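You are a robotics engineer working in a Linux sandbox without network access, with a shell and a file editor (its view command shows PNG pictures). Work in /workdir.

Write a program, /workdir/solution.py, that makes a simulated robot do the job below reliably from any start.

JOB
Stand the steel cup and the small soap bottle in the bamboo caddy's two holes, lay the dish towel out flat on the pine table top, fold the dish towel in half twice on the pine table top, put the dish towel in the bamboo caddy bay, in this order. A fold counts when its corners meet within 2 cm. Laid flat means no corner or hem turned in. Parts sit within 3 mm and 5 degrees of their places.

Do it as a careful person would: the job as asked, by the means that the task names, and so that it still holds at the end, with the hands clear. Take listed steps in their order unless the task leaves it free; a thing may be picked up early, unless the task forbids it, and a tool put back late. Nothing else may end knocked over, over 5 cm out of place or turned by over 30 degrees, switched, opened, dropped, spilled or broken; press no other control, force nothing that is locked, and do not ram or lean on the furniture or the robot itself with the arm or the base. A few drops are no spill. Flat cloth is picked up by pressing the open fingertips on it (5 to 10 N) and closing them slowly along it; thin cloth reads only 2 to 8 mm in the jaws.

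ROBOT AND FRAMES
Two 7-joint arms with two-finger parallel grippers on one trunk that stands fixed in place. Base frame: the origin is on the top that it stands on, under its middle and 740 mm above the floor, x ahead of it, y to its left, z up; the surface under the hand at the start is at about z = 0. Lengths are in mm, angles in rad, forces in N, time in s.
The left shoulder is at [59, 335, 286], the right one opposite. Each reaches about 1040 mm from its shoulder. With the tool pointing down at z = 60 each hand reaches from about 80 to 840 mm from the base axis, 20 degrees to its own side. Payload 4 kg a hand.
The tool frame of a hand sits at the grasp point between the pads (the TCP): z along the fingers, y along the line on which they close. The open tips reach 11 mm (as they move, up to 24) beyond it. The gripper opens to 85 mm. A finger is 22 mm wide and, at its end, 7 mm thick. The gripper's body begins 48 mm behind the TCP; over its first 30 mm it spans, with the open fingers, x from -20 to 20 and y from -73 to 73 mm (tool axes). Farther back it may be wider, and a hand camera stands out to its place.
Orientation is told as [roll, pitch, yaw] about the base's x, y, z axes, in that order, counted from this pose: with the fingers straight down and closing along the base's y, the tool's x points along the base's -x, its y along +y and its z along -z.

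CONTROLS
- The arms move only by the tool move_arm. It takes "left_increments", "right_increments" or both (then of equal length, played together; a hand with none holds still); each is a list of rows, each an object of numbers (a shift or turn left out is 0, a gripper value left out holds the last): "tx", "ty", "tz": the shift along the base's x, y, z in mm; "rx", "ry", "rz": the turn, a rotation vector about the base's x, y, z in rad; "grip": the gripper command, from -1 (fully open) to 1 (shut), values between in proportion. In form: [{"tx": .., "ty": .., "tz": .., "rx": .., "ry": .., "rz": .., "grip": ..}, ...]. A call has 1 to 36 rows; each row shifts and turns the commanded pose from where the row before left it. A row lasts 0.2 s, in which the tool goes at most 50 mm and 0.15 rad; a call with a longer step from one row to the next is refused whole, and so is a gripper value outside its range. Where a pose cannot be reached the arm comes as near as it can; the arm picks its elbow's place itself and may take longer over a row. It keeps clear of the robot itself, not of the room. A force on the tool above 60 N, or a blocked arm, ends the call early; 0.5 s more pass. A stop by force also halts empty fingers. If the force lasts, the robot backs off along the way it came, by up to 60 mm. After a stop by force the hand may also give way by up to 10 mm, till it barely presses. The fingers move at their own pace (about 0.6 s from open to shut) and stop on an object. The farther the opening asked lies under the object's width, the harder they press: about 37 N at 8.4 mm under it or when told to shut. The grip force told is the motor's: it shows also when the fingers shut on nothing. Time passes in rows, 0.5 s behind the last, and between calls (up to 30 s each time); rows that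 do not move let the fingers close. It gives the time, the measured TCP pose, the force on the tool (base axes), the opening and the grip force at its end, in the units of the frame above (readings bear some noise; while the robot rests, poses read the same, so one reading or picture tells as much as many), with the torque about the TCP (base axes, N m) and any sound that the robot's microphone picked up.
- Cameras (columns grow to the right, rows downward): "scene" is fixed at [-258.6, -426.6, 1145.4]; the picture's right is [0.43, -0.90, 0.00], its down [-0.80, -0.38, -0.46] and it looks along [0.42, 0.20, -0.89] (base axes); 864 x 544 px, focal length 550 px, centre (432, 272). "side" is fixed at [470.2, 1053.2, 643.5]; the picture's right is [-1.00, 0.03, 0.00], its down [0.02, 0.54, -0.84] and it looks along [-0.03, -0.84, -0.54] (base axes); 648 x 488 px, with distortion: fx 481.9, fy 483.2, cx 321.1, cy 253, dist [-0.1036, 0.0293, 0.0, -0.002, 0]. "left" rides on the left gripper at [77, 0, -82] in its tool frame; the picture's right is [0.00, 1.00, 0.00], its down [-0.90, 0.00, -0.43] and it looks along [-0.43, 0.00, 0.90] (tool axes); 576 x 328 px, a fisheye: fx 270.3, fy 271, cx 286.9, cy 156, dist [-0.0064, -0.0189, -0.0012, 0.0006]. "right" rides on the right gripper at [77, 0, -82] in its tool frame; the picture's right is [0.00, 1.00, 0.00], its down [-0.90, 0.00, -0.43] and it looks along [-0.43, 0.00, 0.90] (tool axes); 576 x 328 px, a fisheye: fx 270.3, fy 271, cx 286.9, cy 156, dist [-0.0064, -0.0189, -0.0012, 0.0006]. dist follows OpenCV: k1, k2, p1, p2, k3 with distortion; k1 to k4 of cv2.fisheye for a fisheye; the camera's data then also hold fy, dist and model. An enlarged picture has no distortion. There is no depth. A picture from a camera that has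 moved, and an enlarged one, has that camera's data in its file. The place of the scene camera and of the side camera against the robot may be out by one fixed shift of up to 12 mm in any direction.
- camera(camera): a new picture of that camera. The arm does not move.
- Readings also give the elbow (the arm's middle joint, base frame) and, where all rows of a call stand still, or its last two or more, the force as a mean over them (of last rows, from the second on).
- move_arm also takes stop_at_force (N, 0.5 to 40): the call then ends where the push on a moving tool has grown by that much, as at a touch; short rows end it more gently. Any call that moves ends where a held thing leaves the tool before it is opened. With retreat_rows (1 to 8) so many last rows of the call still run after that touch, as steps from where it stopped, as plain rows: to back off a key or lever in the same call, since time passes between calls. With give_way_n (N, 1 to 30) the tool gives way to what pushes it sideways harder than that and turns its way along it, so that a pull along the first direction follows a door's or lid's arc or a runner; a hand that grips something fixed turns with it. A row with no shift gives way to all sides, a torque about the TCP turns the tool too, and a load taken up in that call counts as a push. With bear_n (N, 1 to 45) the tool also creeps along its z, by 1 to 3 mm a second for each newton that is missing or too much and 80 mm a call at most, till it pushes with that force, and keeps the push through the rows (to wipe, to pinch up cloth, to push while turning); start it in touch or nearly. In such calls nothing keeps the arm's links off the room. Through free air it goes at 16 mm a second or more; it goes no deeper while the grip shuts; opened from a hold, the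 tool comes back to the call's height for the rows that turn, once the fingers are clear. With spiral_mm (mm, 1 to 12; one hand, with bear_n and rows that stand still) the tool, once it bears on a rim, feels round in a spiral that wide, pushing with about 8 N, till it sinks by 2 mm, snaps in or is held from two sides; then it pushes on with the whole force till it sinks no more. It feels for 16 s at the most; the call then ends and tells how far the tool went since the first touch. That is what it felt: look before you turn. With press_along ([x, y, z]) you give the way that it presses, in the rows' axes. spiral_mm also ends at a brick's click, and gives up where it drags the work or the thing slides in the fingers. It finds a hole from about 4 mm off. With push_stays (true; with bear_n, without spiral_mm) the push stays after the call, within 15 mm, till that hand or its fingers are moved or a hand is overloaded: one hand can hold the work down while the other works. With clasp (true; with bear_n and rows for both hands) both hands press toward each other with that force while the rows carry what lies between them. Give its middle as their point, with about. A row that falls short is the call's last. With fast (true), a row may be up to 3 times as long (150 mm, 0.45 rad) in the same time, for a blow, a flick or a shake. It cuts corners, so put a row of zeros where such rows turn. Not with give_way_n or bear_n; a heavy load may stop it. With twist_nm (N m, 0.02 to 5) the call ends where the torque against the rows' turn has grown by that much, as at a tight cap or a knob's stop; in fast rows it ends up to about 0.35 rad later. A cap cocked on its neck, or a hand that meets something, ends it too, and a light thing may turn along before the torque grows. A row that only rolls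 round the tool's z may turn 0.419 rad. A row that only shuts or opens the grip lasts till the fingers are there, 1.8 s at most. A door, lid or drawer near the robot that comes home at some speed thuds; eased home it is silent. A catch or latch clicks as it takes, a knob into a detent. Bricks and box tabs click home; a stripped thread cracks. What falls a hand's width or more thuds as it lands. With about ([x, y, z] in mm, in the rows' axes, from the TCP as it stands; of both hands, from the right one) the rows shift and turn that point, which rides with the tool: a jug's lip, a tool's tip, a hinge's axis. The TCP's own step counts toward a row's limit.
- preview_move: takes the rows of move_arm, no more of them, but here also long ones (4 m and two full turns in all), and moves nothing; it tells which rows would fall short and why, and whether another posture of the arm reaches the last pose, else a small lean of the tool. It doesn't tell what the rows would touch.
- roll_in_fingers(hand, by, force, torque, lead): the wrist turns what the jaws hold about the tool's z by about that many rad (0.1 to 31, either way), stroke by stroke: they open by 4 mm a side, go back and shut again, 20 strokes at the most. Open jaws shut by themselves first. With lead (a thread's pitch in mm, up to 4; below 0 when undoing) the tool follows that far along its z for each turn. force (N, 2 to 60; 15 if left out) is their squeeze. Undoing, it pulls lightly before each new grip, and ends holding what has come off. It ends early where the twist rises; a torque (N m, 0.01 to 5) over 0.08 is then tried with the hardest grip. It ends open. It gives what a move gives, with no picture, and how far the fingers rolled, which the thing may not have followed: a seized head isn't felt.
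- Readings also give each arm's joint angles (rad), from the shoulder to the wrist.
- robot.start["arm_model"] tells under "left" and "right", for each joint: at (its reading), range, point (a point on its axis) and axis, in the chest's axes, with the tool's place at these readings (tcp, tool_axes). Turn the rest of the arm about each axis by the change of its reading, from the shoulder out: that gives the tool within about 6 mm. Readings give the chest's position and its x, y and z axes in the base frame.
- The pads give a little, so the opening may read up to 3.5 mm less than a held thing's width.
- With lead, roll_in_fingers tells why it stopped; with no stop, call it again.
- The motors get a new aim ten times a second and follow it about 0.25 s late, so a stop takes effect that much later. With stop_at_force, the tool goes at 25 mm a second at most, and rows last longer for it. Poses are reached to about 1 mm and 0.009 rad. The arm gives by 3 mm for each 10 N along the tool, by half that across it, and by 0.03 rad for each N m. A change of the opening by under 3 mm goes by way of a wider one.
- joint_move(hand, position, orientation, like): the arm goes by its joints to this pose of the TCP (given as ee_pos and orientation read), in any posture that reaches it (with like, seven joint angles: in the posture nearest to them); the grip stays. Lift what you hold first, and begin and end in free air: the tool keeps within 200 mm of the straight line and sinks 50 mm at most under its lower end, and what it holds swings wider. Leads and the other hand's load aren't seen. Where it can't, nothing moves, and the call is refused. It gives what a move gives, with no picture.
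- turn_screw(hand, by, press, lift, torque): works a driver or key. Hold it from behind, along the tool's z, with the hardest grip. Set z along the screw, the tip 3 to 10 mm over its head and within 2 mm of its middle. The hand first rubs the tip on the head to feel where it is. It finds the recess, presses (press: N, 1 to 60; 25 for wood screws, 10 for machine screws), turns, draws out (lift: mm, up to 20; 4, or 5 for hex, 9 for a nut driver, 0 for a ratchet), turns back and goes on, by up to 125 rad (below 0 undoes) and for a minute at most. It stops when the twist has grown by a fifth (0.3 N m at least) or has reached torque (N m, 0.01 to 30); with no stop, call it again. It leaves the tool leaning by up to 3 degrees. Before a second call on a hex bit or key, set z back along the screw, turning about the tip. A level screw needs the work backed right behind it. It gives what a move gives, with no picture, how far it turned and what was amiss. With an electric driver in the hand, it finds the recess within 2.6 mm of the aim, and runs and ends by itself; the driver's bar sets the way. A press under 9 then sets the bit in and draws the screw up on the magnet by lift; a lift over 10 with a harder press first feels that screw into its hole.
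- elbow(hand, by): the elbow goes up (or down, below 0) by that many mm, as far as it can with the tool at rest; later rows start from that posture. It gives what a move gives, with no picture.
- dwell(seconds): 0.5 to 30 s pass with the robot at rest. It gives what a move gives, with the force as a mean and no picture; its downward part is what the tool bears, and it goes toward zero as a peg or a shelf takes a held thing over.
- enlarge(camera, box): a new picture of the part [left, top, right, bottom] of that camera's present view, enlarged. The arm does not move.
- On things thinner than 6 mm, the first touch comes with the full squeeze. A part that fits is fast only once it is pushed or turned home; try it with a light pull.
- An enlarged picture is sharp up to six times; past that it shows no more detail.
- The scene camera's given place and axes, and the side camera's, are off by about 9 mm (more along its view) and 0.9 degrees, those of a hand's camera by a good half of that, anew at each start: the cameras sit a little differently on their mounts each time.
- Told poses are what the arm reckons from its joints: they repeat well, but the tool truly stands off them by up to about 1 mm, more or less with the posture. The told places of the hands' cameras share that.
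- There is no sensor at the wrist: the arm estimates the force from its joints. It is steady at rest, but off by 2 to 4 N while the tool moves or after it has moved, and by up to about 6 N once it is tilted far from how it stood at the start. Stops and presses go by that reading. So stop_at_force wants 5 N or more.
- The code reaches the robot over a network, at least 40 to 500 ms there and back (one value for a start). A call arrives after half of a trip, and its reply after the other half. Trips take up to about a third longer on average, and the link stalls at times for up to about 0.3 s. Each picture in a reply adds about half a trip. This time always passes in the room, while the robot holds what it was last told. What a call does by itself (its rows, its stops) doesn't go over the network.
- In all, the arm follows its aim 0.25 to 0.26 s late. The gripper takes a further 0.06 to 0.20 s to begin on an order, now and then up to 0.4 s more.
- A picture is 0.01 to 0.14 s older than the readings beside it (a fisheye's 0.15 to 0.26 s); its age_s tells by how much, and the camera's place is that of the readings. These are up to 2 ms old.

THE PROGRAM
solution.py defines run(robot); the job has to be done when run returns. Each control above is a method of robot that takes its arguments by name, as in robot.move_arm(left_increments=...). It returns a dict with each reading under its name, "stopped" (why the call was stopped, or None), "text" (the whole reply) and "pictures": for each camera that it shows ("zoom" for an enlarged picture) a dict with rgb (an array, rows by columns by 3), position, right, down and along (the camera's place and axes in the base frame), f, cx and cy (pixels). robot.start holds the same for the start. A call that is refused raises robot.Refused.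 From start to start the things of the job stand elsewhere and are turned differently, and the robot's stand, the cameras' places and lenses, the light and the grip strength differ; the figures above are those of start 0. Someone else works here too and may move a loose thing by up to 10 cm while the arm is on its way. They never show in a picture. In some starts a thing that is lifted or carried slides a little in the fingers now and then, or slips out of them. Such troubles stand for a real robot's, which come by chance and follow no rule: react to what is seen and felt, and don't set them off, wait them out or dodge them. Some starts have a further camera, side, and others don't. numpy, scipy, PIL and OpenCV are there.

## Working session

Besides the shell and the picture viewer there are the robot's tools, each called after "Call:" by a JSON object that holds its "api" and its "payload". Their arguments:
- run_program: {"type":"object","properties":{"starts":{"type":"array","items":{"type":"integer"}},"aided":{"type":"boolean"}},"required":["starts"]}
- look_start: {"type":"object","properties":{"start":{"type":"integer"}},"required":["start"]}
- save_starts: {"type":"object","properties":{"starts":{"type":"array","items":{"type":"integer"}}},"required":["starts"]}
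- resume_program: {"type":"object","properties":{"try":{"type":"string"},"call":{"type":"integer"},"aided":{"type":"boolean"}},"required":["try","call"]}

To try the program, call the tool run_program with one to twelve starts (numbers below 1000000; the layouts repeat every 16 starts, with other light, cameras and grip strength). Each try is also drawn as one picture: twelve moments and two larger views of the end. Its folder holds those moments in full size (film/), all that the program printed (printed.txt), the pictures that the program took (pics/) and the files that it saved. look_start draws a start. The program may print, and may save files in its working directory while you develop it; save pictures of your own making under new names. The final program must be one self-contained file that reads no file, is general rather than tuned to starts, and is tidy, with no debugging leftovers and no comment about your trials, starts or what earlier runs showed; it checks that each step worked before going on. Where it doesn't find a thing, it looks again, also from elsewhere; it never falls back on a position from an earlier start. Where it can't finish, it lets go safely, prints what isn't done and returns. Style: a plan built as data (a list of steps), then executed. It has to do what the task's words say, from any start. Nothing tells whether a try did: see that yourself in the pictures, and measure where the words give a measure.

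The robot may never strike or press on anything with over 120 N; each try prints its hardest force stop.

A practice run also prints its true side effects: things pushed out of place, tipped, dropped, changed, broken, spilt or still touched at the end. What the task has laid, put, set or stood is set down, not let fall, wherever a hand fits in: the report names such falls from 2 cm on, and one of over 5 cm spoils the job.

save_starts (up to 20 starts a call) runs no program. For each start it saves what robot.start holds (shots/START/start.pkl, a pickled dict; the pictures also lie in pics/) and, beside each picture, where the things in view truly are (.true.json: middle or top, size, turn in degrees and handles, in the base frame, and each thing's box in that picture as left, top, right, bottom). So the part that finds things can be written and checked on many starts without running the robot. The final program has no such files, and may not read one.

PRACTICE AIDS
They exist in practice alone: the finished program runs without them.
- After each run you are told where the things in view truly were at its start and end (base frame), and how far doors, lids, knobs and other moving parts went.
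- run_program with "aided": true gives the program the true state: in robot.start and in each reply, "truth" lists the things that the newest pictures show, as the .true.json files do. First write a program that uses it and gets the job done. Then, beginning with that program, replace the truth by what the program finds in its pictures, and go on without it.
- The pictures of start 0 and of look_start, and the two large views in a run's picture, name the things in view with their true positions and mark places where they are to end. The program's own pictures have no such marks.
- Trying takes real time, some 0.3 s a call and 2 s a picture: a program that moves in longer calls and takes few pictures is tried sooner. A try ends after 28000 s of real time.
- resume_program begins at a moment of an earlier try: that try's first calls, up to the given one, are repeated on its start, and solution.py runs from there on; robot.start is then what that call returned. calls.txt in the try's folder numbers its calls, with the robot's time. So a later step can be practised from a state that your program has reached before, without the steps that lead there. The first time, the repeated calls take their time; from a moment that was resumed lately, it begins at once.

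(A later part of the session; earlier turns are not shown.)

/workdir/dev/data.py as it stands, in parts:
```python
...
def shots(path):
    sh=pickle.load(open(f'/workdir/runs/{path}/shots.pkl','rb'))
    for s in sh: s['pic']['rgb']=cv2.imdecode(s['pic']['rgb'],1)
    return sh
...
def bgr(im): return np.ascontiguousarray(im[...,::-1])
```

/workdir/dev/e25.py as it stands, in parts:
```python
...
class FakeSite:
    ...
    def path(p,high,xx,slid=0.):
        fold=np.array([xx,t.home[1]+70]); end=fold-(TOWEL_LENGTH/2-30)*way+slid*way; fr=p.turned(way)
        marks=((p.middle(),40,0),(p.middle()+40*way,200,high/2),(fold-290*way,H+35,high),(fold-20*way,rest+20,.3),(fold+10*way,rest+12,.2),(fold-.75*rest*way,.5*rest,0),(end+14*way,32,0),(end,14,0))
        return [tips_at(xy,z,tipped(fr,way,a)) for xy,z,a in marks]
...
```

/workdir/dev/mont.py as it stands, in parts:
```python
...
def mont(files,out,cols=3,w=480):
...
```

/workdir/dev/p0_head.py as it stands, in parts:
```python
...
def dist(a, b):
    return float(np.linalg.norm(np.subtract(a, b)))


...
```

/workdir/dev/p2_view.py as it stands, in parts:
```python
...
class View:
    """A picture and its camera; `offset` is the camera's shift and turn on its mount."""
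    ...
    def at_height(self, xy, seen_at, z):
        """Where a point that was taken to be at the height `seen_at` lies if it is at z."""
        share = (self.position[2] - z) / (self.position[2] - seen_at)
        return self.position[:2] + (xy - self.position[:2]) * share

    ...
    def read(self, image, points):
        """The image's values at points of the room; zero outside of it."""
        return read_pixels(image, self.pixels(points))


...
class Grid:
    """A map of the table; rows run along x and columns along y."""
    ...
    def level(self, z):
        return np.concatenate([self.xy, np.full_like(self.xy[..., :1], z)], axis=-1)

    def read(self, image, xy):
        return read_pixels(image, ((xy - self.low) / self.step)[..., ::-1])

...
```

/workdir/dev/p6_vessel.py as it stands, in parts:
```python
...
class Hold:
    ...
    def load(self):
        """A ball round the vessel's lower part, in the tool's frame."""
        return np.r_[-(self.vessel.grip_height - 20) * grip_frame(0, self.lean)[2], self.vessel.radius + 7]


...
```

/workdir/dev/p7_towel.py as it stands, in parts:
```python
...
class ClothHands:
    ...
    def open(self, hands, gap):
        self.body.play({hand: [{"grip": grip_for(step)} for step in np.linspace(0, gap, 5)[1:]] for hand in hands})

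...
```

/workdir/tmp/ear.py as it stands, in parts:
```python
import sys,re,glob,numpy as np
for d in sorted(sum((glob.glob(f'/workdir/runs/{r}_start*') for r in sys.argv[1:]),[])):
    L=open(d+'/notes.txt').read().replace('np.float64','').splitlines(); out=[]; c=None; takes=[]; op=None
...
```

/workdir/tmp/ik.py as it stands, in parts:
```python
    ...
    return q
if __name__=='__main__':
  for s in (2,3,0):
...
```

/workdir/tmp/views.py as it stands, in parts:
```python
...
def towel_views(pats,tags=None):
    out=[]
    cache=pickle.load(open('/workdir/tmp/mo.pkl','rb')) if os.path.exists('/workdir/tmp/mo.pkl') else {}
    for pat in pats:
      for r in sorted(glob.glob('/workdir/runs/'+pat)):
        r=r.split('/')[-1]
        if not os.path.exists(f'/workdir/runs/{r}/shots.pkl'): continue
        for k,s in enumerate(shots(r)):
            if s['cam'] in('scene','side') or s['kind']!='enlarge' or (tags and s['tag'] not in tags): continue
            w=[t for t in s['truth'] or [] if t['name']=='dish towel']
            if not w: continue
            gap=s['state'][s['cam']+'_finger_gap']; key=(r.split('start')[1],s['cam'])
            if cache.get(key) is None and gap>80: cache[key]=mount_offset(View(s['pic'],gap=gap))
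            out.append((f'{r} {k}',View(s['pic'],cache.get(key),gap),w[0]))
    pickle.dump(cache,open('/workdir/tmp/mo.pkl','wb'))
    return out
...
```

```bash
cd /workdir && python tmp/fs.py 046 | grep -v -E "grip2|under"
```

```text
--- 273
{scoop: 26}
#3:0.24 pull #5:0.45 L1 #9:0.56 L1 #13:0.98 f0.8 z[3,4,7,8]
  fold1  #17 L c1 mv(142,  6,z 9) top(  4,  8,z 1) | R mv(129,  0,z 6) top(  5,  6,z 1) P 12 9 box[423. 154.]
  fold2  #23 a@(463, 212,z 1) b( -5, -7,z 2) c( -5,  2,z 4) d( -2,-10,z10) top 28 ALL 14 box[212. 153.]
  turned #24 a@(547,  31,z 1) b( -7,  6,z 2) c(  1,  5,z 3) d(-10,  2,z10) top 25 ALL 14 box[215. 149.]
   scooped 3.7
  grip3  #28 a@(547,  31,z 1) b( -8,  5,z 2) c(  1,  4,z 3) d(-11,  1,z 9) top 24 ALL 14 
  rim    #29 a@(432, -99,z 1) b( -6, -4,z 6) c(107,-168,z 1) d( 94,-170,z 4) top 75 ALL 199 
  in     #30 a@(393,-251,z 1) b( -6, -6,z 3) c(151,-135,z 7) d(142,-141,z15) top 48 ALL 203 
  stow   #31 a@(393,-251,z 1) b( -6, -6,z 3) c(151,-135,z 7) d(142,-141,z14) top 48 ALL 203 box[264. 232.]
--- 274
{scoop: 34}
#3:0.2 pull #5:0.78 L0 #10:0.97 f3.8 z[1,1,5,2] L2 #14:1.0 f0.3 z[7,10,3,25]
  fold1  #18 L c1 mv(131,  1,z12) top(  2,  5,z 1) | R mv(130,  1,z 6) top(  5,  6,z 1) P 12 9 box[423. 153.]
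  fold2  #24 a@(461, 209,z 1) b( -5, -5,z 2) c( -4,  2,z 5) d( -4,-14,z15) top 20 ALL 20 box[210. 150.]
  turned #25 a@(546,  26,z 1) b( -5,  5,z 2) c(  2,  5,z 4) d(-13,  4,z14) top 19 ALL 19 box[213. 149.]
   scooped 6.0
  grip3  #29 a@(546,  26,z 1) b( -5,  5,z 2) c(  2,  5,z 3) d(-13,  4,z14) top 23 ALL 19 
  rim    #30 a@(433, -92,z 1) b( -4, -4,z11) c(119,-187,z 1) d(104,-187,z 3) top 76 ALL 222 
  in     #31 a@(410,-243,z 1) b( -4, -6,z 9) c(144,-151,z 7) d(129,-151,z13) top 49 ALL 209 
  stow   #32 a@(410,-243,z 1) b( -4, -6,z 9) c(144,-151,z 7) d(129,-151,z13) top 49 ALL 209 box[246. 244.]
--- 275
{scoop: 26}
#3:0.23 pull #5:0.8 f8.0 z[15,1,2,5] L0 #9:0.85 f5.8 z[3,1,7,1] L2 #13:0.99 f0.8 z[1,11,1,10]
  fold1  #17 L c1 mv(133,  1,z14) top(  4, -7,z 1) | R mv(129,  0,z 1) top(  7, -3,z 1) P 15 8 box[423. 153.]
  fold2  #23 a@(462, 220,z 1) b( -6,  7,z 2) c( -2,  5,z 4) d(  2,  0,z 9) top 17 ALL 13 box[208. 153.]
  turned #24 a@(544, 126,z 1) b(  7,  5,z 2) c(  5,  0,z 4) d(  0, -4,z 9) top 17 ALL 13 box[209. 151.]
   scooped 8.1
  grip3  #28 a@(544, 126,z 1) b(  7,  5,z 2) c(  6,  0,z 4) d(  0, -4,z 9) top 23 ALL 13 
  rim    #29 a@(429,  -1,z 1) b(  3,  5,z11) c(110,-159,z14) d(104,-163,z15) top 70 ALL 196 
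TROUBLE stow the right hand fell short of [ 443. -408.   40.]
END the right hand fell short of [ 404. -129.  110.]
--- 276
{scoop: 26}
#3:0.24 pull #5:0.74 L0 #9:0.86 f5.4 z[2,1,2,7] L2 #14:1.0 f0.3 z[2,23,3,6]
  fold1  #18 L c1 mv(153, 10,z21) top( -1,  3,z 1) | R mv(128,  6,z 6) top(  1,  6,z 1) P 20 8 box[423. 153.]
  fold2  #24 a@(454, 340,z 1) b( -1, -1,z 3) c( 17, -1,z 5) d( 37,-204,z 2) top 28 ALL 207 box[254. 180.]
--- 277
{scoop: 34}
#3:0.22 pull #5:0.37 L0 #8:0.7 L2 #13:0.98 f1.4 z[9,17,1,1]
  fold1  #17 L c1 mv(163, 10,z19) top(  0, -3,z 1) | R mv(145,  3,z 3) top(  4,  4,z 2) P 18 6 box[420. 155.]
  fold2  #23 a@(465, 203,z 1) b(-10,  8,z 8) c(-15, 17,z13) d( -9,  7,z11) top 21 ALL 26 box[215. 157.]
  turned #24 a@(534,  21,z 1) b(  8,  9,z 9) c( 18, 14,z15) d(  7,  9,z13) top 21 ALL 27 box[216. 153.]
   scooped 4.4
  grip3  #28 a@(535,  21,z 1) b(  7,  9,z10) c( 17, 14,z15) d(  6,  9,z13) top 24 ALL 26 
  rim    #29 a@(531,-281,z 1) b( 10,  5,z 4) c( 18,  5,z 6) d(  6,  2,z 7) top 75 ALL 19 
  in     #30 a@(529,-378,z 7) b(  8, -8,z14) c( 18, -9,z15) d(  8,-11,z16) top 32 ALL 22 
  stow   #31 a@(529,-378,z 7) b(  8, -8,z14) c( 18,-10,z15) d(  8,-11,z16) top 31 ALL 22 box[220. 156.]
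--- 278
{scoop: 34}
#3:0.23 pull #5:0.76 L0 #9:0.93 f2.1 z[1,1,3,1] L2 #13:0.99 f0.4 z[6,14,4,10]
  fold1  #17 L c1 mv(133,  1,z16) top(  1,  8,z 1) | R mv(130, -1,z 6) top(  5,  7,z 1) P 17 10 box[424. 153.]
  fold2  #23 a@(460, 230,z 1) b( -5, -6,z 3) c(-11,  6,z 5) d(-13,-16,z11) top 26 ALL 23 box[215. 158.]
  turned #24 a@(547, 123,z 1) b( -5,  5,z 3) c(  6, 10,z 5) d(-15, 13,z11) top 27 ALL 22 box[216. 155.]
   scooped 2.7
  grip3  #28 a@(548, 121,z 1) b( -6,  5,z 3) c(  6, 10,z 6) d(-16, 15,z10) top 31 ALL 24 
  rim    #29 a@(545,-175,z 1) b( -4,  5,z 4) c(  9, -6,z 5) d(-12,  2,z 5) top 87 ALL 22 
  in     #30 a@(541,-281,z 7) b( -1, -6,z16) c( 20,-24,z10) d(  3,-15,z14) top 48 ALL 31 
  stow   #31 a@(541,-281,z 7) b( -1, -6,z16) c( 20,-24,z 7) d(  3,-15,z14) top 34 ALL 31 box[222. 169.]
--- 280
{scoop: 26}
#3:0.26 pull #5:0.77 L0 #9:0.98 f2.1 z[1,1,6,1] L2 #13:0.99 f0.4 z[7,10,1,12]
  fold1  #17 L c1 mv(132,  2,z13) top(  6,  4,z 1) | R mv(132,  0,z 2) top(  5,  7,z 1) P 14 9 box[423. 153.]
  fold2  #23 a@(465, 231,z 1) b( -9, -4,z 3) c( -3,  6,z 4) d( -4,-12,z15) top 33 ALL 21 box[213. 156.]
  turned #24 a@(541, 126,z 1) b( -5,  9,z 3) c(  5,  3,z 4) d(-13,  3,z15) top 31 ALL 21 box[216. 152.]
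   scooped 2.3
  grip3  #28 a@(541, 119,z 1) b( -5,  8,z 3) c(  6,  0,z 4) d(-11, -1,z12) top 29 ALL 19 
  rim    #29 a@(434,  12,z 1) b( -2, -2,z12) c(122,-163,z 1) d(103,-192,z 3) top 76 ALL 218 
TROUBLE stow the right hand fell short of [ 445. -407.   40.]
END the right hand fell short of [ 403. -127.  110.]
--- 281
{scoop: 26}
#3:0.22 pull #5:0.59 L0 #10:0.93 f3.6 z[8,1,2,1] L2 #14:1.0 f0.2 z[4,6,3,4]
  fold1  #18 L c1 mv(131,  0,z 8) top(  4,  3,z 1) | R mv(133, -3,z 4) top(  6,  6,z 1) P 9 9 box[426. 153.]
  fold2  #24 a@(461, 220,z 1) b( -5, -3,z 3) c( -6,  3,z 9) d( -1, -8,z15) top 25 ALL 16 box[213. 151.]
  turned #25 a@(499, -25,z 1) b( -4,  5,z 3) c(  2,  6,z 9) d( -9,  1,z15) top 25 ALL 17 box[215. 150.]
   scooped 2.2
  grip3  #29 a@(499, -25,z 1) b( -4,  4,z 3) c(  2,  4,z12) d( -8, -1,z15) top 30 ALL 16 
  rim    #30 a@(384,-120,z 1) b( -3, -3,z 8) c(108,-175,z 4) d( 82,-188,z 3) top 66 ALL 206 
  in     #31 a@(347,-268,z 1) b( -3, -3,z 7) c(140,-140,z13) d(119,-162,z11) top 47 ALL 201 
  stow   #32 a@(347,-268,z 1) b( -3, -3,z 7) c(140,-140,z12) d(120,-162,z12) top 47 ALL 202 box[289. 219.]
--- 282
{scoop: 26}
#3:0.26 pull #5:0.7 L2 #9:0.99 f0.3 z[3,8,7,1]
  fold1  #13 L c1 mv(130,  2,z10) top(  0,  5,z 1) | R mv(129, -3,z 7) top(  3,  6,z 1) P 10 9 box[423. 153.]
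  fold2  #19 a@(459, 246,z 1) b(  0, -6,z 7) c( 18, 14,z 1) d( -5,-192,z18) top 26 ALL 208 box[257. 192.]
--- 284
{scoop: 34}
#3:0.21 pull #6:0.48 L0 #10:0.87 f4.5 z[1,1,7,1] L2 #15:0.97 f1.3 z[5,12,1,1]
  fold1  #19 L c1 mv(132,  5,z13) top( -1, 20,z 1) | R mv(121,  3,z 1) top(  5, 12,z 1) P 23 13 box[418. 156.]
  fold2  #25 a@(461, 337,z 1) b(  3,-19,z12) c( -8, 16,z12) d( -1,-15,z23) top 40 ALL 37 box[225. 153.]
  turned #26 a@(543, 224,z 1) b(-20, -4,z12) c( 15,  8,z13) d(-14,  3,z20) top 34 ALL 37 box[226. 155.]
   scooped 3.2
  grip3  #30 a@(543, 224,z 1) b(-20, -4,z11) c( 15,  7,z14) d(-15,  3,z19) top 31 ALL 37 
  rim    #31 a@(535, -65,z 1) b(-23,-12,z 4) c( 26,-21,z 1) d( -7,-23,z 8) top 80 ALL 50 
  in     #32 a@(529,-182,z 7) b(-17, -8,z19) c( 30,-20,z 9) d( -4,-21,z14) top 45 ALL 50 
  stow   #33 a@(529,-183,z 7) b(-17, -7,z19) c( 30,-18,z 9) d( -4,-20,z14) top 40 ALL 49 box[235. 163.]
--- 286
{scoop: 34}
#3:0.2 pull #5:0.65 L0 #9:0.95 f2.7 z[1,1,1,1] L2 #14:0.99 f1.1 z[1,17,5,7]
  fold1  #18 L c1 mv(134,  3,z19) top( -5,  8,z 1) | R mv(130, -1,z 5) top(  1,  5,z 1) P 20 6 box[420. 152.]
  fold2  #24 a@(461, 278,z 1) b( -3, -4,z11) c( -4, -2,z14) d( -7, -8,z12) top 19 ALL 15 box[207. 151.]
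  turned #25 a@(546, 175,z 1) b( -3,  4,z10) c( -2,  4,z13) d( -9,  7,z13) top 18 ALL 17 box[211. 152.]
   scooped 3.6
  grip3  #29 a@(546, 175,z 1) b( -3,  4,z10) c( -1,  4,z13) d( -8,  6,z13) top 24 ALL 16 
  rim    #30 a@(435,  40,z 1) b( -1, -9,z18) c(108,-171,z 1) d( 98,-169,z 2) top 80 ALL 202 
  in     #31 a@(395,-100,z 1) b( -2, -9,z16) c(161,-152,z 7) d(151,-151,z12) top 49 ALL 221 
  stow   #32 a@(395,-100,z 1) b( -2, -9,z16) c(161,-152,z 7) d(151,-151,z11) top 49 ALL 221 box[273. 240.]
--- 288
{scoop: 34}
#3:0.24 pull #6:0.77 L0 #10:0.97 f3.4 z[3,1,5,4] L2 #14:1.0 f1.2 z[1,17,6,1]
  fold1  #18 L c1 mv(138,  3,z19) top( -4, 10,z 1) | R mv(129, -1,z 7) top(  5,  5,z 3) P 21 8 box[427. 155.]
  fold2  #24 a@(467, 251,z 1) b( -7, -4,z 1) c(-16, 16,z 1) d(  0, 26,z 1) top 31 ALL 31 box[213. 162.]
  turned #25 a@(525, 125,z 1) b( -5,  6,z 1) c( 16, 17,z 1) d( 26,  1,z 1) top 29 ALL 31 box[214. 157.]
   scooped 2.5
  grip3  #29 a@(526, 125,z 1) b( -6,  7,z 1) c( 15, 18,z 1) d( 25,  2,z 1) top 33 ALL 31 
  rim    #30 a@(545,-179,z 1) b( -3,  8,z 2) c( 20, 13,z 1) d( 17,  1,z 6) top 78 ALL 24 
  in     #31 a@(545,-293,z 7) b(  0, -1,z 9) c( 23,  3,z19) d( 21,  3,z19) top 31 ALL 26 
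  stow   #32 a@(545,-294,z 7) b(  0,  0,z 9) c( 23,  4,z18) d( 21,  4,z19) top 27 ALL 26 box[235. 171.]
```

```bash
cd /workdir && cat dev/data.py && cat dev/p2_view.py && sed -n 120,176p dev/p4_cloth.py && cat tmp/ov.py && cat dev/devlib.py
```

```text
import pickle,json,glob,sys,numpy as np,cv2
sys.path.insert(0,'/workdir/dev')
from mont import mont
np.set_printoptions(precision=2,suppress=True,linewidth=200)
def shots(path):
    sh=pickle.load(open(f'/workdir/runs/{path}/shots.pkl','rb'))
    for s in sh: s['pic']['rgb']=cv2.imdecode(s['pic']['rgb'],1)
    return sh
def start(i):
    s=pickle.load(open(f'/workdir/shots/{i}/start.pkl','rb'));th={}
    for c in s['pictures']:
        for t in json.load(open(f'/workdir/shots/{i}/pics/000_{c}.true.json'))['things']: th[t['name']]=t
    return s,th
def src(*names): return ''.join(open(f'/workdir/dev/{n}.py').read() for n in names)
def bgr(im): return np.ascontiguousarray(im[...,::-1])
# ---------------------------------------------------------------- cameras

CAMERA_PLACE = np.array([76.8, 0.0, -81.6])
CAMERA_TILT = 0.4455
CAMERA_AXES = np.array([[0, 1, 0], [-np.cos(CAMERA_TILT), 0, -np.sin(CAMERA_TILT)],
                        [-np.sin(CAMERA_TILT), 0, np.cos(CAMERA_TILT)]])


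class View:
    """A picture and its camera; `offset` is the camera's shift and turn on its mount."""

    def __init__(self, picture, offset=None, gap=None):
        self.rgb = np.asarray(picture["rgb"], np.float32)
        self.focal = np.array([picture["f"], picture.get("fy", picture["f"])])
        self.centre = np.array([picture["cx"], picture["cy"]]) - 0.5
        self.model, self.lens = picture.get("model"), picture.get("dist")
        axes = np.array([picture["right"], picture["down"], picture["along"]], float)
        self.told = np.array(picture["position"], float), Rotation.from_matrix(axes).as_matrix()
        self.gap = gap
        self.mount(np.zeros(6) if offset is None else offset)

    def mount(self, offset):
        position, axes = self.told
        self.position, self.axes = position + offset[:3] @ axes, turn(offset[3:]) @ axes

    def from_tool(self, points):
        position, axes = self.told
        return position + (points - CAMERA_PLACE) @ CAMERA_AXES.T @ axes

    def pixels(self, points):
        local = (points - self.position) @ self.axes.T
        flat = local[..., :2] / np.maximum(local[..., 2:], 1e-3)
        radius = np.maximum(np.linalg.norm(flat, axis=-1, keepdims=True), 1e-9)
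        if self.model == "fisheye":
            angle = np.minimum(np.arctan(radius), 1.3)
            flat = flat / radius * angle * np.polyval([*self.lens[::-1], 1], angle ** 2)
            flat = np.where(angle < 1.02, flat, 9.0)
        elif self.model == "radial":
            flat = flat * np.polyval([self.lens[1], self.lens[0], 1], np.minimum(radius, 1.2) ** 2)
        return self.centre + self.focal * flat

    def rays(self, pixels):
        flat = (np.asarray(pixels, float) - self.centre) / self.focal
        if self.model == "fisheye":
            radius = np.maximum(np.linalg.norm(flat, axis=-1, keepdims=True), 1e-9)
            angle = radius
            for _ in range(5):
                angle = radius / np.polyval([*self.lens[::-1], 1], angle ** 2)
            flat = flat / radius * np.tan(np.minimum(angle, 1.4))
        return unit(np.concatenate([flat, np.ones_like(flat[..., :1])], axis=-1) @ self.axes)

    def on_level(self, pixels, z):
        rays = self.rays(pixels)
        return self.position + rays * (z - self.position[2]) / np.minimum(rays[..., 2:], -1e-3)

    def at_height(self, xy, seen_at, z):
        """Where a point that was taken to be at the height `seen_at` lies if it is at z."""
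        share = (self.position[2] - z) / (self.position[2] - seen_at)
        return self.position[:2] + (xy - self.position[:2]) * share

    def free(self):
        """The pixels that the camera's own hand does not hide."""
        mask = np.ones(self.rgb.shape[:2], np.uint8)
        if self.gap is not None:
            half = self.gap / 2
            tip = tip_reach(self.gap)
            for side in (-1, 1):
                finger = [[x * width, side * (half + y), tip + z] for x in (-1, 1) for width, y, z in
                          ((7, -1, 1), (9.5, 8, 0.5), (12, -1, -6), (12, 9, -5), (12, 16, -18), (12, -1, -42))]
                linkage = [[x, side * y, z] for x in (-22, 18) for y, z in
                           ((half + 1, tip - 36), (half + 30, tip - 34), (75, -60), (6, -75), (75, -80))]
                body = [[x, side * y, z] for x in (-38, 20) for y in (0, 32) for z in (-46, -90)]
                for part in (finger, linkage, body):
                    corners = np.clip(self.pixels(self.from_tool(np.array(part, float))), -3000, 3000)
                    cv2.fillConvexPoly(mask, cv2.convexHull(corners.astype(np.int32)), 0)
        return mask.astype(np.float32)

    def read(self, image, points):
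        """The image's values at points of the room; zero outside of it."""
        return read_pixels(image, self.pixels(points))


def read_pixels(image, pixels):
    flat = pixels.reshape(-1, 2).astype(np.float32)
    padded = np.pad(flat, ((0, 1024 - len(flat) % 1024), (0, 0))).reshape(-1, 1024, 2)
    values = cv2.remap(image, padded, None, cv2.INTER_LINEAR)
    return values.reshape(-1, *image.shape[2:])[:len(flat)].reshape(pixels.shape[:-1] + image.shape[2:])


class Grid:
    """A map of the table; rows run along x and columns along y."""

    def __init__(self, low, high, step):
        self.low, self.step = np.array(low, float), step
        self.xy = np.stack(np.meshgrid(*[np.arange(a, b, step) for a, b in zip(low, high)], indexing="ij"), axis=-1)

    def level(self, z):
        return np.concatenate([self.xy, np.full_like(self.xy[..., :1], z)], axis=-1)

    def read(self, image, xy):
        return read_pixels(image, ((xy - self.low) / self.step)[..., ::-1])

    def place(self, index):
        return self.low + np.array(index, float) * self.step

    def peak(self, score):
        index = np.unravel_index(np.argmax(score), score.shape)
        return self.place(index), float(score[index])


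def blur(image, sigma):
    return cv2.GaussianBlur(image, (0, 0), sigma)


def ramp(values, low, high):
    return np.clip((values - low) / (high - low), 0, 1).astype(np.float32)


def tints(rgb, sigma=0.8):
    """Per pixel: how yellow and how strong its colour is beside the wood's (0 and 1), and its brightness."""
    logs = np.log(blur(rgb, sigma) + 5)
    green_red, green_blue = logs[..., 1] - logs[..., 0], logs[..., 1] - logs[..., 2]
    wood = (green_red < -0.25) & (green_blue > 0.3) & (green_blue < 0.9) & (logs[..., 0] > 4.3)
    if wood.mean() < 0.02:
        usual = -0.38, 0.55, 4.7
    else:
        usual = np.median(green_red[wood]), np.median(green_blue[wood]), np.median(logs[..., 1][wood])
    return (green_red - usual[0] + 0.62 * (green_blue - usual[1]),
            (green_blue - green_red) / (usual[1] - usual[0]), np.exp(logs[..., 1] - usual[2]))


def line_points(a, b, count):
    """Points of an edge, and its direction at each."""
    a, b = np.array(a, float), np.array(b, float)
    return np.linspace(a, b, count), np.tile(unit(b - a), (count, 1))


def ring_points(middle, radius, z, count=40):
    around = toward(np.linspace(0, 2 * np.pi, count, endpoint=False)).T
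    return np.c_[middle + radius * around, np.full(count, z)], np.c_[-around[:, 1], around[:, 0], np.zeros(count)]


def join(edges):
    return tuple(np.concatenate(part) for part in zip(*edges))


def edge_normals(view, points, tangents):
    pixels = view.pixels(points)
    along = unit(view.pixels(points + 0.5 * tangents) - pixels)
    return pixels, np.stack([-along[..., 1], along[..., 0]], axis=-1)


def fit_edges(view, image, model, start, spreads, reaches, least_step, free=None):
    """Fits a model's edges to steps in an image that fall toward the right of each edge as pictured.

    Gives the model's figures and the share of its edge points that met such a step.
    """
    figures, share = np.array(start, float), 0.0
    for reach in reaches:
        pixels, normals = edge_normals(view, *model(figures))
        offsets = np.arange(-reach - 1, reach + 1.01, 0.25)
        places = pixels[:, None] + normals[:, None] * offsets[:, None]
        profile = read_pixels(image, places)
        steps = profile[:, :-8] - profile[:, 8:]
        best = np.argmax(steps * (1 - 0.3 * np.abs(offsets[4:-4]) / reach), axis=1)
        window = np.abs(np.arange(steps.shape[1]) - best[:, None]) <= 4
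        top = steps[np.arange(len(best)), best]
        weights = np.maximum(steps - 0.6 * top[:, None], 0) * window + 1e-9
        found = pixels + normals * ((weights @ offsets[4:-4]) / weights.sum(axis=1))[:, None]
        visible = read_pixels(np.ones_like(image) if free is None else free, places).min(axis=1) > 0.99
        good = visible & (top > least_step)
        if good.sum() < 8:
            return figures, 0.0

        def misses(trial):
            off = ((view.pixels(model(trial)[0]) - found) * normals).sum(axis=1)
            return np.r_[off[good], (trial - start) / spreads]

        figures = least_squares(misses, figures, loss="cauchy", f_scale=max(0.5, reach / 5), x_scale=spreads).x
        share = (np.abs(misses(figures)[:good.sum()]) < 1).sum() / max(visible.sum(), len(visible) / 2)
    return figures, share


def pad_outline(gap):
    """The edges of both open finger pads that stand out against the table, in the tool's frame."""
    edges = []
    for side in (-1, 1):
        inner, outer = side * (gap / 2 + 0.3), side * (gap / 2 + 7.5)
        for a, b, count in (([11, outer, -4], [11, outer, 5], 8),
                            ([9.2, outer - side, 10], [9.2, inner + 2 * side, 10], 10),
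                            ([5, inner, 11], [-5, inner, 11], 12),
                            ([-11, inner, 3], [-11, inner, -23], 24)):
            edges.append(line_points(*((a, b) if side < 0 else (b, a)), count))
    return join(edges)


def mount_offset(view):
    """How a hand's camera sits on its mount, from where the open fingers show; None if they do not."""
    image = np.log(np.maximum(blur(2 * view.rgb[..., 0] - view.rgb[..., 2], 0.7), 0) + 60)
    points, tangents = pad_outline(view.gap)
    points, tangents = view.from_tool(points), view.from_tool(points + tangents) - view.from_tool(points)
    view.mount(np.zeros(6))
    shifts = np.array(list(product(np.arange(-15, 15.1, 1.0), repeat=3)))
    scores = []
    for part in np.array_split(shifts, 16):
        pixels, normals = edge_normals(view, points - (part @ view.axes)[:, None], tangents)
        contrast = read_pixels(image, pixels - 2 * normals) - read_pixels(image, pixels + 2 * normals)
        scores.append(np.minimum(contrast, 0.6).mean(axis=1))

    def model(figures):
        view.mount(np.r_[figures[:3], 0, 0, figures[3]])
        return points, tangents

    start = np.r_[shifts[np.argmax(np.concatenate(scores))], 0]
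    figures, share = fit_edges(view, image, model, start, np.array([8, 8, 8, 0.01]), (4, 2, 1.5), 0.12)
    return np.r_[figures[:3], 0, 0, figures[3]] if share > 0.7 else None
            return Corner(tip, long, short)
        (a, long), (b, short) = lines
        p = a + long * ((b - a) @ across(short)) / (long @ across(short))
        blunt = ((outline - p) @ unit(long + short))[np.linalg.norm(outline - p, axis=1) < 60].min(initial=60)
        score = max(self.striped(p, long, short, inset + shift, 112)
                    for inset in STRIPE_INSETS for shift in (-3, -1.5, 0, 1.5, 3))
        return Corner(p, long, short, score, float(blunt))

    def striped(self, p, long, short, inset, depth):
        """How well the stripes beside a corner match those of a hem that lies flat, from 0 to 1."""
        u, v = np.arange(14, 42, 3.0), np.arange(1, depth, 1.0)
        white = self.grid.read(self.white, p + u[:, None, None] * long + v[:, None] * short).mean(axis=0)
        wanted = np.abs((v - inset + STRIPE_PITCH / 2) % STRIPE_PITCH - STRIPE_PITCH / 2) < STRIPE_HALF
        return float(np.minimum(white, wanted).sum() / np.maximum(white, wanted).sum())

    def spine(self, inset):
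        """The points at which the flat towel's middle line is `inset` from its ends; it runs along a stripe's edge."""
        ends = [(a.p + b.p) / 2 for a, b in zip(*self.sides())]
        along = unit(ends[1] - ends[0])
        ahead, u, v = across(along), np.arange(-18, 19, 3.0), np.arange(-29, 30.0)

        def stripe_from(place):
            white = self.grid.read(self.white, place + u[:, None, None] * along + v[:, None] * ahead).mean(axis=0)
            return np.angle(white @ np.exp(2j * np.pi * v / STRIPE_PITCH)) * STRIPE_PITCH / (2 * np.pi)

        middle = np.mean([self.edge_at(np.mean(ends, axis=0), way) for way in (ahead, -ahead)], axis=0)
        beside = np.copysign(np.ptp(STRIPE_INSETS) / 2, stripe_from(middle))
        note("spine", np.round([stripe_from(p) for p in (middle, ends[0] + inset * along, ends[1] - inset * along)], 1))  # dev
        return [p + (stripe_from(p) - beside) * ahead for p in (ends[0] + inset * along, ends[1] - inset * along)]

    def edge_at(self, place, outward):
        """Where the outline crosses the line through a place, farthest in this direction."""
        outline = self.outline()
        off = outline - place
        return place + outward * (off @ outward)[np.abs(off @ across(outward)) < 10].max(initial=0.0)

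    def shift_to(self, later, place, radius=45.0, most=14.0, stripes=False):
        """How the outline near a place, and the stripes if asked, have shifted in a later look; None if not found again."""
        if later.area < 300:
            return None
        shifts, misses = Grid((-most, -most), (most + 1, most + 1), 1.0).xy.reshape(-1, 2), []
        for then, now in ((self.mask, later.mask), (self.white > 0.5, later.white > 0.5))[:1 + stripes]:
            points = self.grid.xy[then ^ ndimage.binary_erosion(then)]
            points = points[np.linalg.norm(points - place, axis=1) < radius]
            points = points[later.grid.read(cv2.erode(later.seen, np.ones((9, 9))), points) > 0.5]
            away = ndimage.distance_transform_edt(now == ndimage.binary_erosion(now), later.grid.step)
            misses += [later.grid.read(np.minimum(away, 8).astype(np.float32), point + shifts) for point in points]
        if len(misses) < 12:
            return np.zeros(2)
        misses = np.mean(misses, axis=0) + 0.5 * np.linalg.norm(shifts, axis=1) / most
        return shifts[np.argmin(misses)] if misses.min() < 4.5 else None

    def box(self):
        """The middle, the length and the width of the smallest rectangle round the towel, and the direction of its length."""
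        middle, size, angle = cv2.minAreaRect(self.outline().astype(np.float32))
        along = toward(np.radians(angle + 90 * (size[1] > size[0])))
        return np.array(middle), max(size), min(size), along * np.copysign(1, -along[1])
exec(open('/workdir/tmp/views.py').read())
# ov.py cols size half run[:tags] : rectified survey pictures round the true centre, with true corners
cols,size,half=map(int,sys.argv[1:4]); ims=[]
for a in sys.argv[4:]:
    r,_,tags=a.partition(':'); r=r.replace('.','_start'); sh=shots(r); vs={int(n.split()[1]):(v,w) for n,v,w in towel_views([r])}
    last=None
    for k,s in enumerate(sh):
        t=s['tag']; ok=(t in tags.split(',') or str(k) in tags.split(',') or t.replace('spread','s') in tags.split(',')) if tags else t[:4] in('spre','fold','stow')
        if not ok or k not in vs: continue
        v,w=vs[k]; c=np.array(w['own_corners']); mid=(np.minimum(c[:,:2].min(0),w['centre'][:2])+np.maximum(c[:,:2].max(0),w['centre'][:2]))/2 if w['lies_open']>.4 else np.array(w['centre'][:2]); G=Grid(mid-half,mid+half,2*half/size)
        acc=np.zeros(G.xy.shape[:2]+(3,),np.float32); wt=np.zeros(G.xy.shape[:2]+(1,),np.float32)
        for j in range(k,k-3,-1):
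            if j not in vs or np.abs(np.array(vs[j][1]['own_corners'])-c).max()>2 or vs[j][0].position[2]<250: break
            u=vs[j][0]; f=(u.read(u.free(),G.level(2))[...,None]>.99)*(wt==0); acc+=f*u.read(u.rgb,G.level(2)); wt+=f
        if not wt.any(): acc=v.read(v.rgb,G.level(2))
        im=np.clip(bgr(acc[::-1,::-1])*1.2,0,255).astype(np.uint8)[:size,:size].copy()
        P=lambda p:tuple((size-1-(np.asarray(p)[:2]-G.low)/G.step)[::-1].round().astype(int).tolist())
        for i,p in enumerate(c): cv2.circle(im,P(p),2,(255,0,0),-1); cv2.putText(im,str(i),P(p[:2]+[4,-4]),0,.5,(255,0,0),1)
        cv2.putText(im,f"{r.replace('_start','.')} {k} {t} {w['lies_open']}",(4,14),0,.45,(255,255,0),1); ims.append(im)
mont(ims,'/workdir/tmp/a.png',cols,size); print(len(ims))
import pickle, time
SQ=[124,0,452,328]
class Dev:
    """wraps robot: keeps truth and logs"""
    def __init__(s,robot):
        s.r=robot; s.start=robot.start; s.Refused=robot.Refused; s.th={}; s.shots=[]; s.log=[]; s.tag=''; s.t=0; s.last=robot.start
        s.note(robot.start)
    def note(s,res):
        for t in res.get('truth') or []: s.th[t['name']]=t
    def __getattr__(s,name):
        f=getattr(s.r,name)
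        def g(**kw):
            res=f(**kw); s.note(res)
            if 'time_s' in res: s.t=res['time_s']; s.last=res
            s.log.append(dict(name=name,kw=kw,tag=s.tag,state={a:b for a,b in res.items() if a not in('pictures','arm_model')}))
            if name in('camera','enlarge'):
                for k,p in res['pictures'].items():
                    q=dict(p); q['rgb']=cv2.imencode('.png',np.ascontiguousarray(p['rgb']))[1]
                    s.shots.append(dict(tag=s.tag,cam=kw['camera'],kind=name,pic=q,truth=res.get('truth'),t=s.t,
                        state={a:b for a,b in s.last.items() if a not in('pictures','text','truth','arm_model')}))
            return res
        return g
    def save(s):
        pickle.dump(s.shots,open('shots.pkl','wb')); pickle.dump(s.log,open('log.pkl','wb'))
def say(b,tag,hands=HANDS):
    r=b.state
    print(tag,'t',r['time_s'],(r['stopped'] or '')[:60],*[f"| {h[0]} {r[h+'_ee_pos']} F{r[h+'_wrist_force']} g{r[h+'_finger_gap']} q{np.round(r[h+'_joint angles'],1).tolist()}" for h in hands],flush=True)

def note(*a):
    with open('notes.txt','a') as f: print(*a,file=f)
```

```bash
cd /workdir && cat tmp/views.py; cat > tmp/pk.py <<'EOF'
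exec(open('/workdir/tmp/views.py').read())
import os
# packets seen from the survey height -> tmp/pk.pkl
runs=[os.path.basename(p) for r in sys.argv[1:] for p in sorted(glob.glob(f'/workdir/runs/{r}_start*'))]
out=[]
for r in runs:
    if not os.path.exists(f'/workdir/runs/{r}/shots.pkl'): continue
    sh=shots(r)
    for n,v,w in towel_views([r]):
        k=int(n.split()[1]); t=sh[k]['tag']
        if t in('fold1','fold2','turned','stow'): out.append(dict(name=f"{r.replace('_start','.')}:{k}",tag=t,pic=dict(sh[k]['pic']),position=v.position,axes=v.axes,gap=v.gap,c=np.array(w['own_corners']),w=w))
pickle.dump(out,open('/workdir/tmp/pk.pkl','wb')); print(len(out), out[0]['pic']['rgb'].shape, out[0]['pic']['f'])
EOF
python tmp/pk.py 043 045 046
cat > tmp/pv.py <<'EOF'
exec(open('/workdir/tmp/views.py').read())
D=pickle.load(open('/workdir/tmp/pk.pkl','rb'))
def mk(e):
    v=View(e['pic'],gap=e['gap']); v.position,v.axes=e['position'],e['axes']; return v
def ALL(c): return max(dist(a,b) for a,b in combinations(c,2))
if __name__=='__main__':
    E=sorted([e for e in D if e['tag']==sys.argv[1] and ALL(e['c'])<80],key=lambda e:ALL(e['c'])); ims=[]; size=240; half=55
    for e in E:
        v=mk(e); c=e['c']; mid=c[np.argmin(c[:,2]),:2]+[20,-20]; G=Grid(mid-half,mid+half,2*half/size)
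        im=np.clip(bgr(v.read(v.rgb,G.level(6))[::-1,::-1])*1.2,0,255).astype(np.uint8)[:size,:size].copy()
        for i,p in enumerate(c):
            q=v.at_height(p[:2],p[2],6); cv2.circle(im,tuple((size-1-(q-G.low)/G.step)[::-1].round().astype(int).tolist()),2,[(255,0,0),(0,0,255),(0,160,0),(255,0,255)][i],-1)
        cv2.putText(im,f"{e['name']} {ALL(c):.0f}",(4,14),0,.45,(255,255,0),1); ims.append(im)
    mont(ims,'/workdir/tmp/a.png',8,size); print(len(ims))
EOF
python tmp/pv.py fold2
```

```text
import sys,time,os; sys.path.insert(0,'/workdir/dev')
from data import *
exec(src('p0_head','p1_motion','p2_view','p3_find'))
def towel_views(pats,tags=None):
    out=[]
    cache=pickle.load(open('/workdir/tmp/mo.pkl','rb')) if os.path.exists('/workdir/tmp/mo.pkl') else {}
    for pat in pats:
      for r in sorted(glob.glob('/workdir/runs/'+pat)):
        r=r.split('/')[-1]
        if not os.path.exists(f'/workdir/runs/{r}/shots.pkl'): continue
        for k,s in enumerate(shots(r)):
            if s['cam'] in('scene','side') or s['kind']!='enlarge' or (tags and s['tag'] not in tags): continue
            w=[t for t in s['truth'] or [] if t['name']=='dish towel']
            if not w: continue
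            gap=s['state'][s['cam']+'_finger_gap']; key=(r.split('start')[1],s['cam'])
            if cache.get(key) is None and gap>80: cache[key]=mount_offset(View(s['pic'],gap=gap))
            out.append((f'{r} {k}',View(s['pic'],cache.get(key),gap),w[0]))
    pickle.dump(cache,open('/workdir/tmp/mo.pkl','wb'))
    return out
exec(src('p4_cloth'))
def room_of(name):
    _,th=start(int(name.split('start')[1].split()[0])%16); T=th['pine table top']['top']; return Room(T[0]+390,T[1]-610)
def draw(name,v,w,cl,cs,half=200,size=440):
    c=cl.middle(); G=Grid(c-half,c+half,2*half/size); im=np.clip(bgr(v.read(v.rgb,G.level(2))[::-1,::-1])*1.25,0,255).astype(np.uint8)
    P=lambda p:tuple((size-1-(np.asarray(p)[:2]-G.low)/G.step)[::-1].round().astype(int).tolist())
    cv2.polylines(im,[np.array([P(p) for p in cl.outline()])],True,(255,255,255),1)
    for k,p in enumerate(w['own_corners']): cv2.circle(im,P(p),3,(0,255,0),-1); cv2.putText(im,str(k),P(np.array(p[:2])+[4,-4]),0,.5,(0,255,0),1)
    for k in cs:
        cv2.line(im,P(k.p),P(k.p+40*k.long),(0,0,255),1); cv2.line(im,P(k.p),P(k.p+k.inset*k.short),(255,0,0),2); cv2.putText(im,f'{k.score:.2f}',P(k.p-20*(k.long+k.short)+[0,12]),0,.5,(255,255,0),2)
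    cv2.putText(im,name,(4,16),0,.5,(255,255,0),1); return im
119 (576, 576, 3) 335.0
31
```

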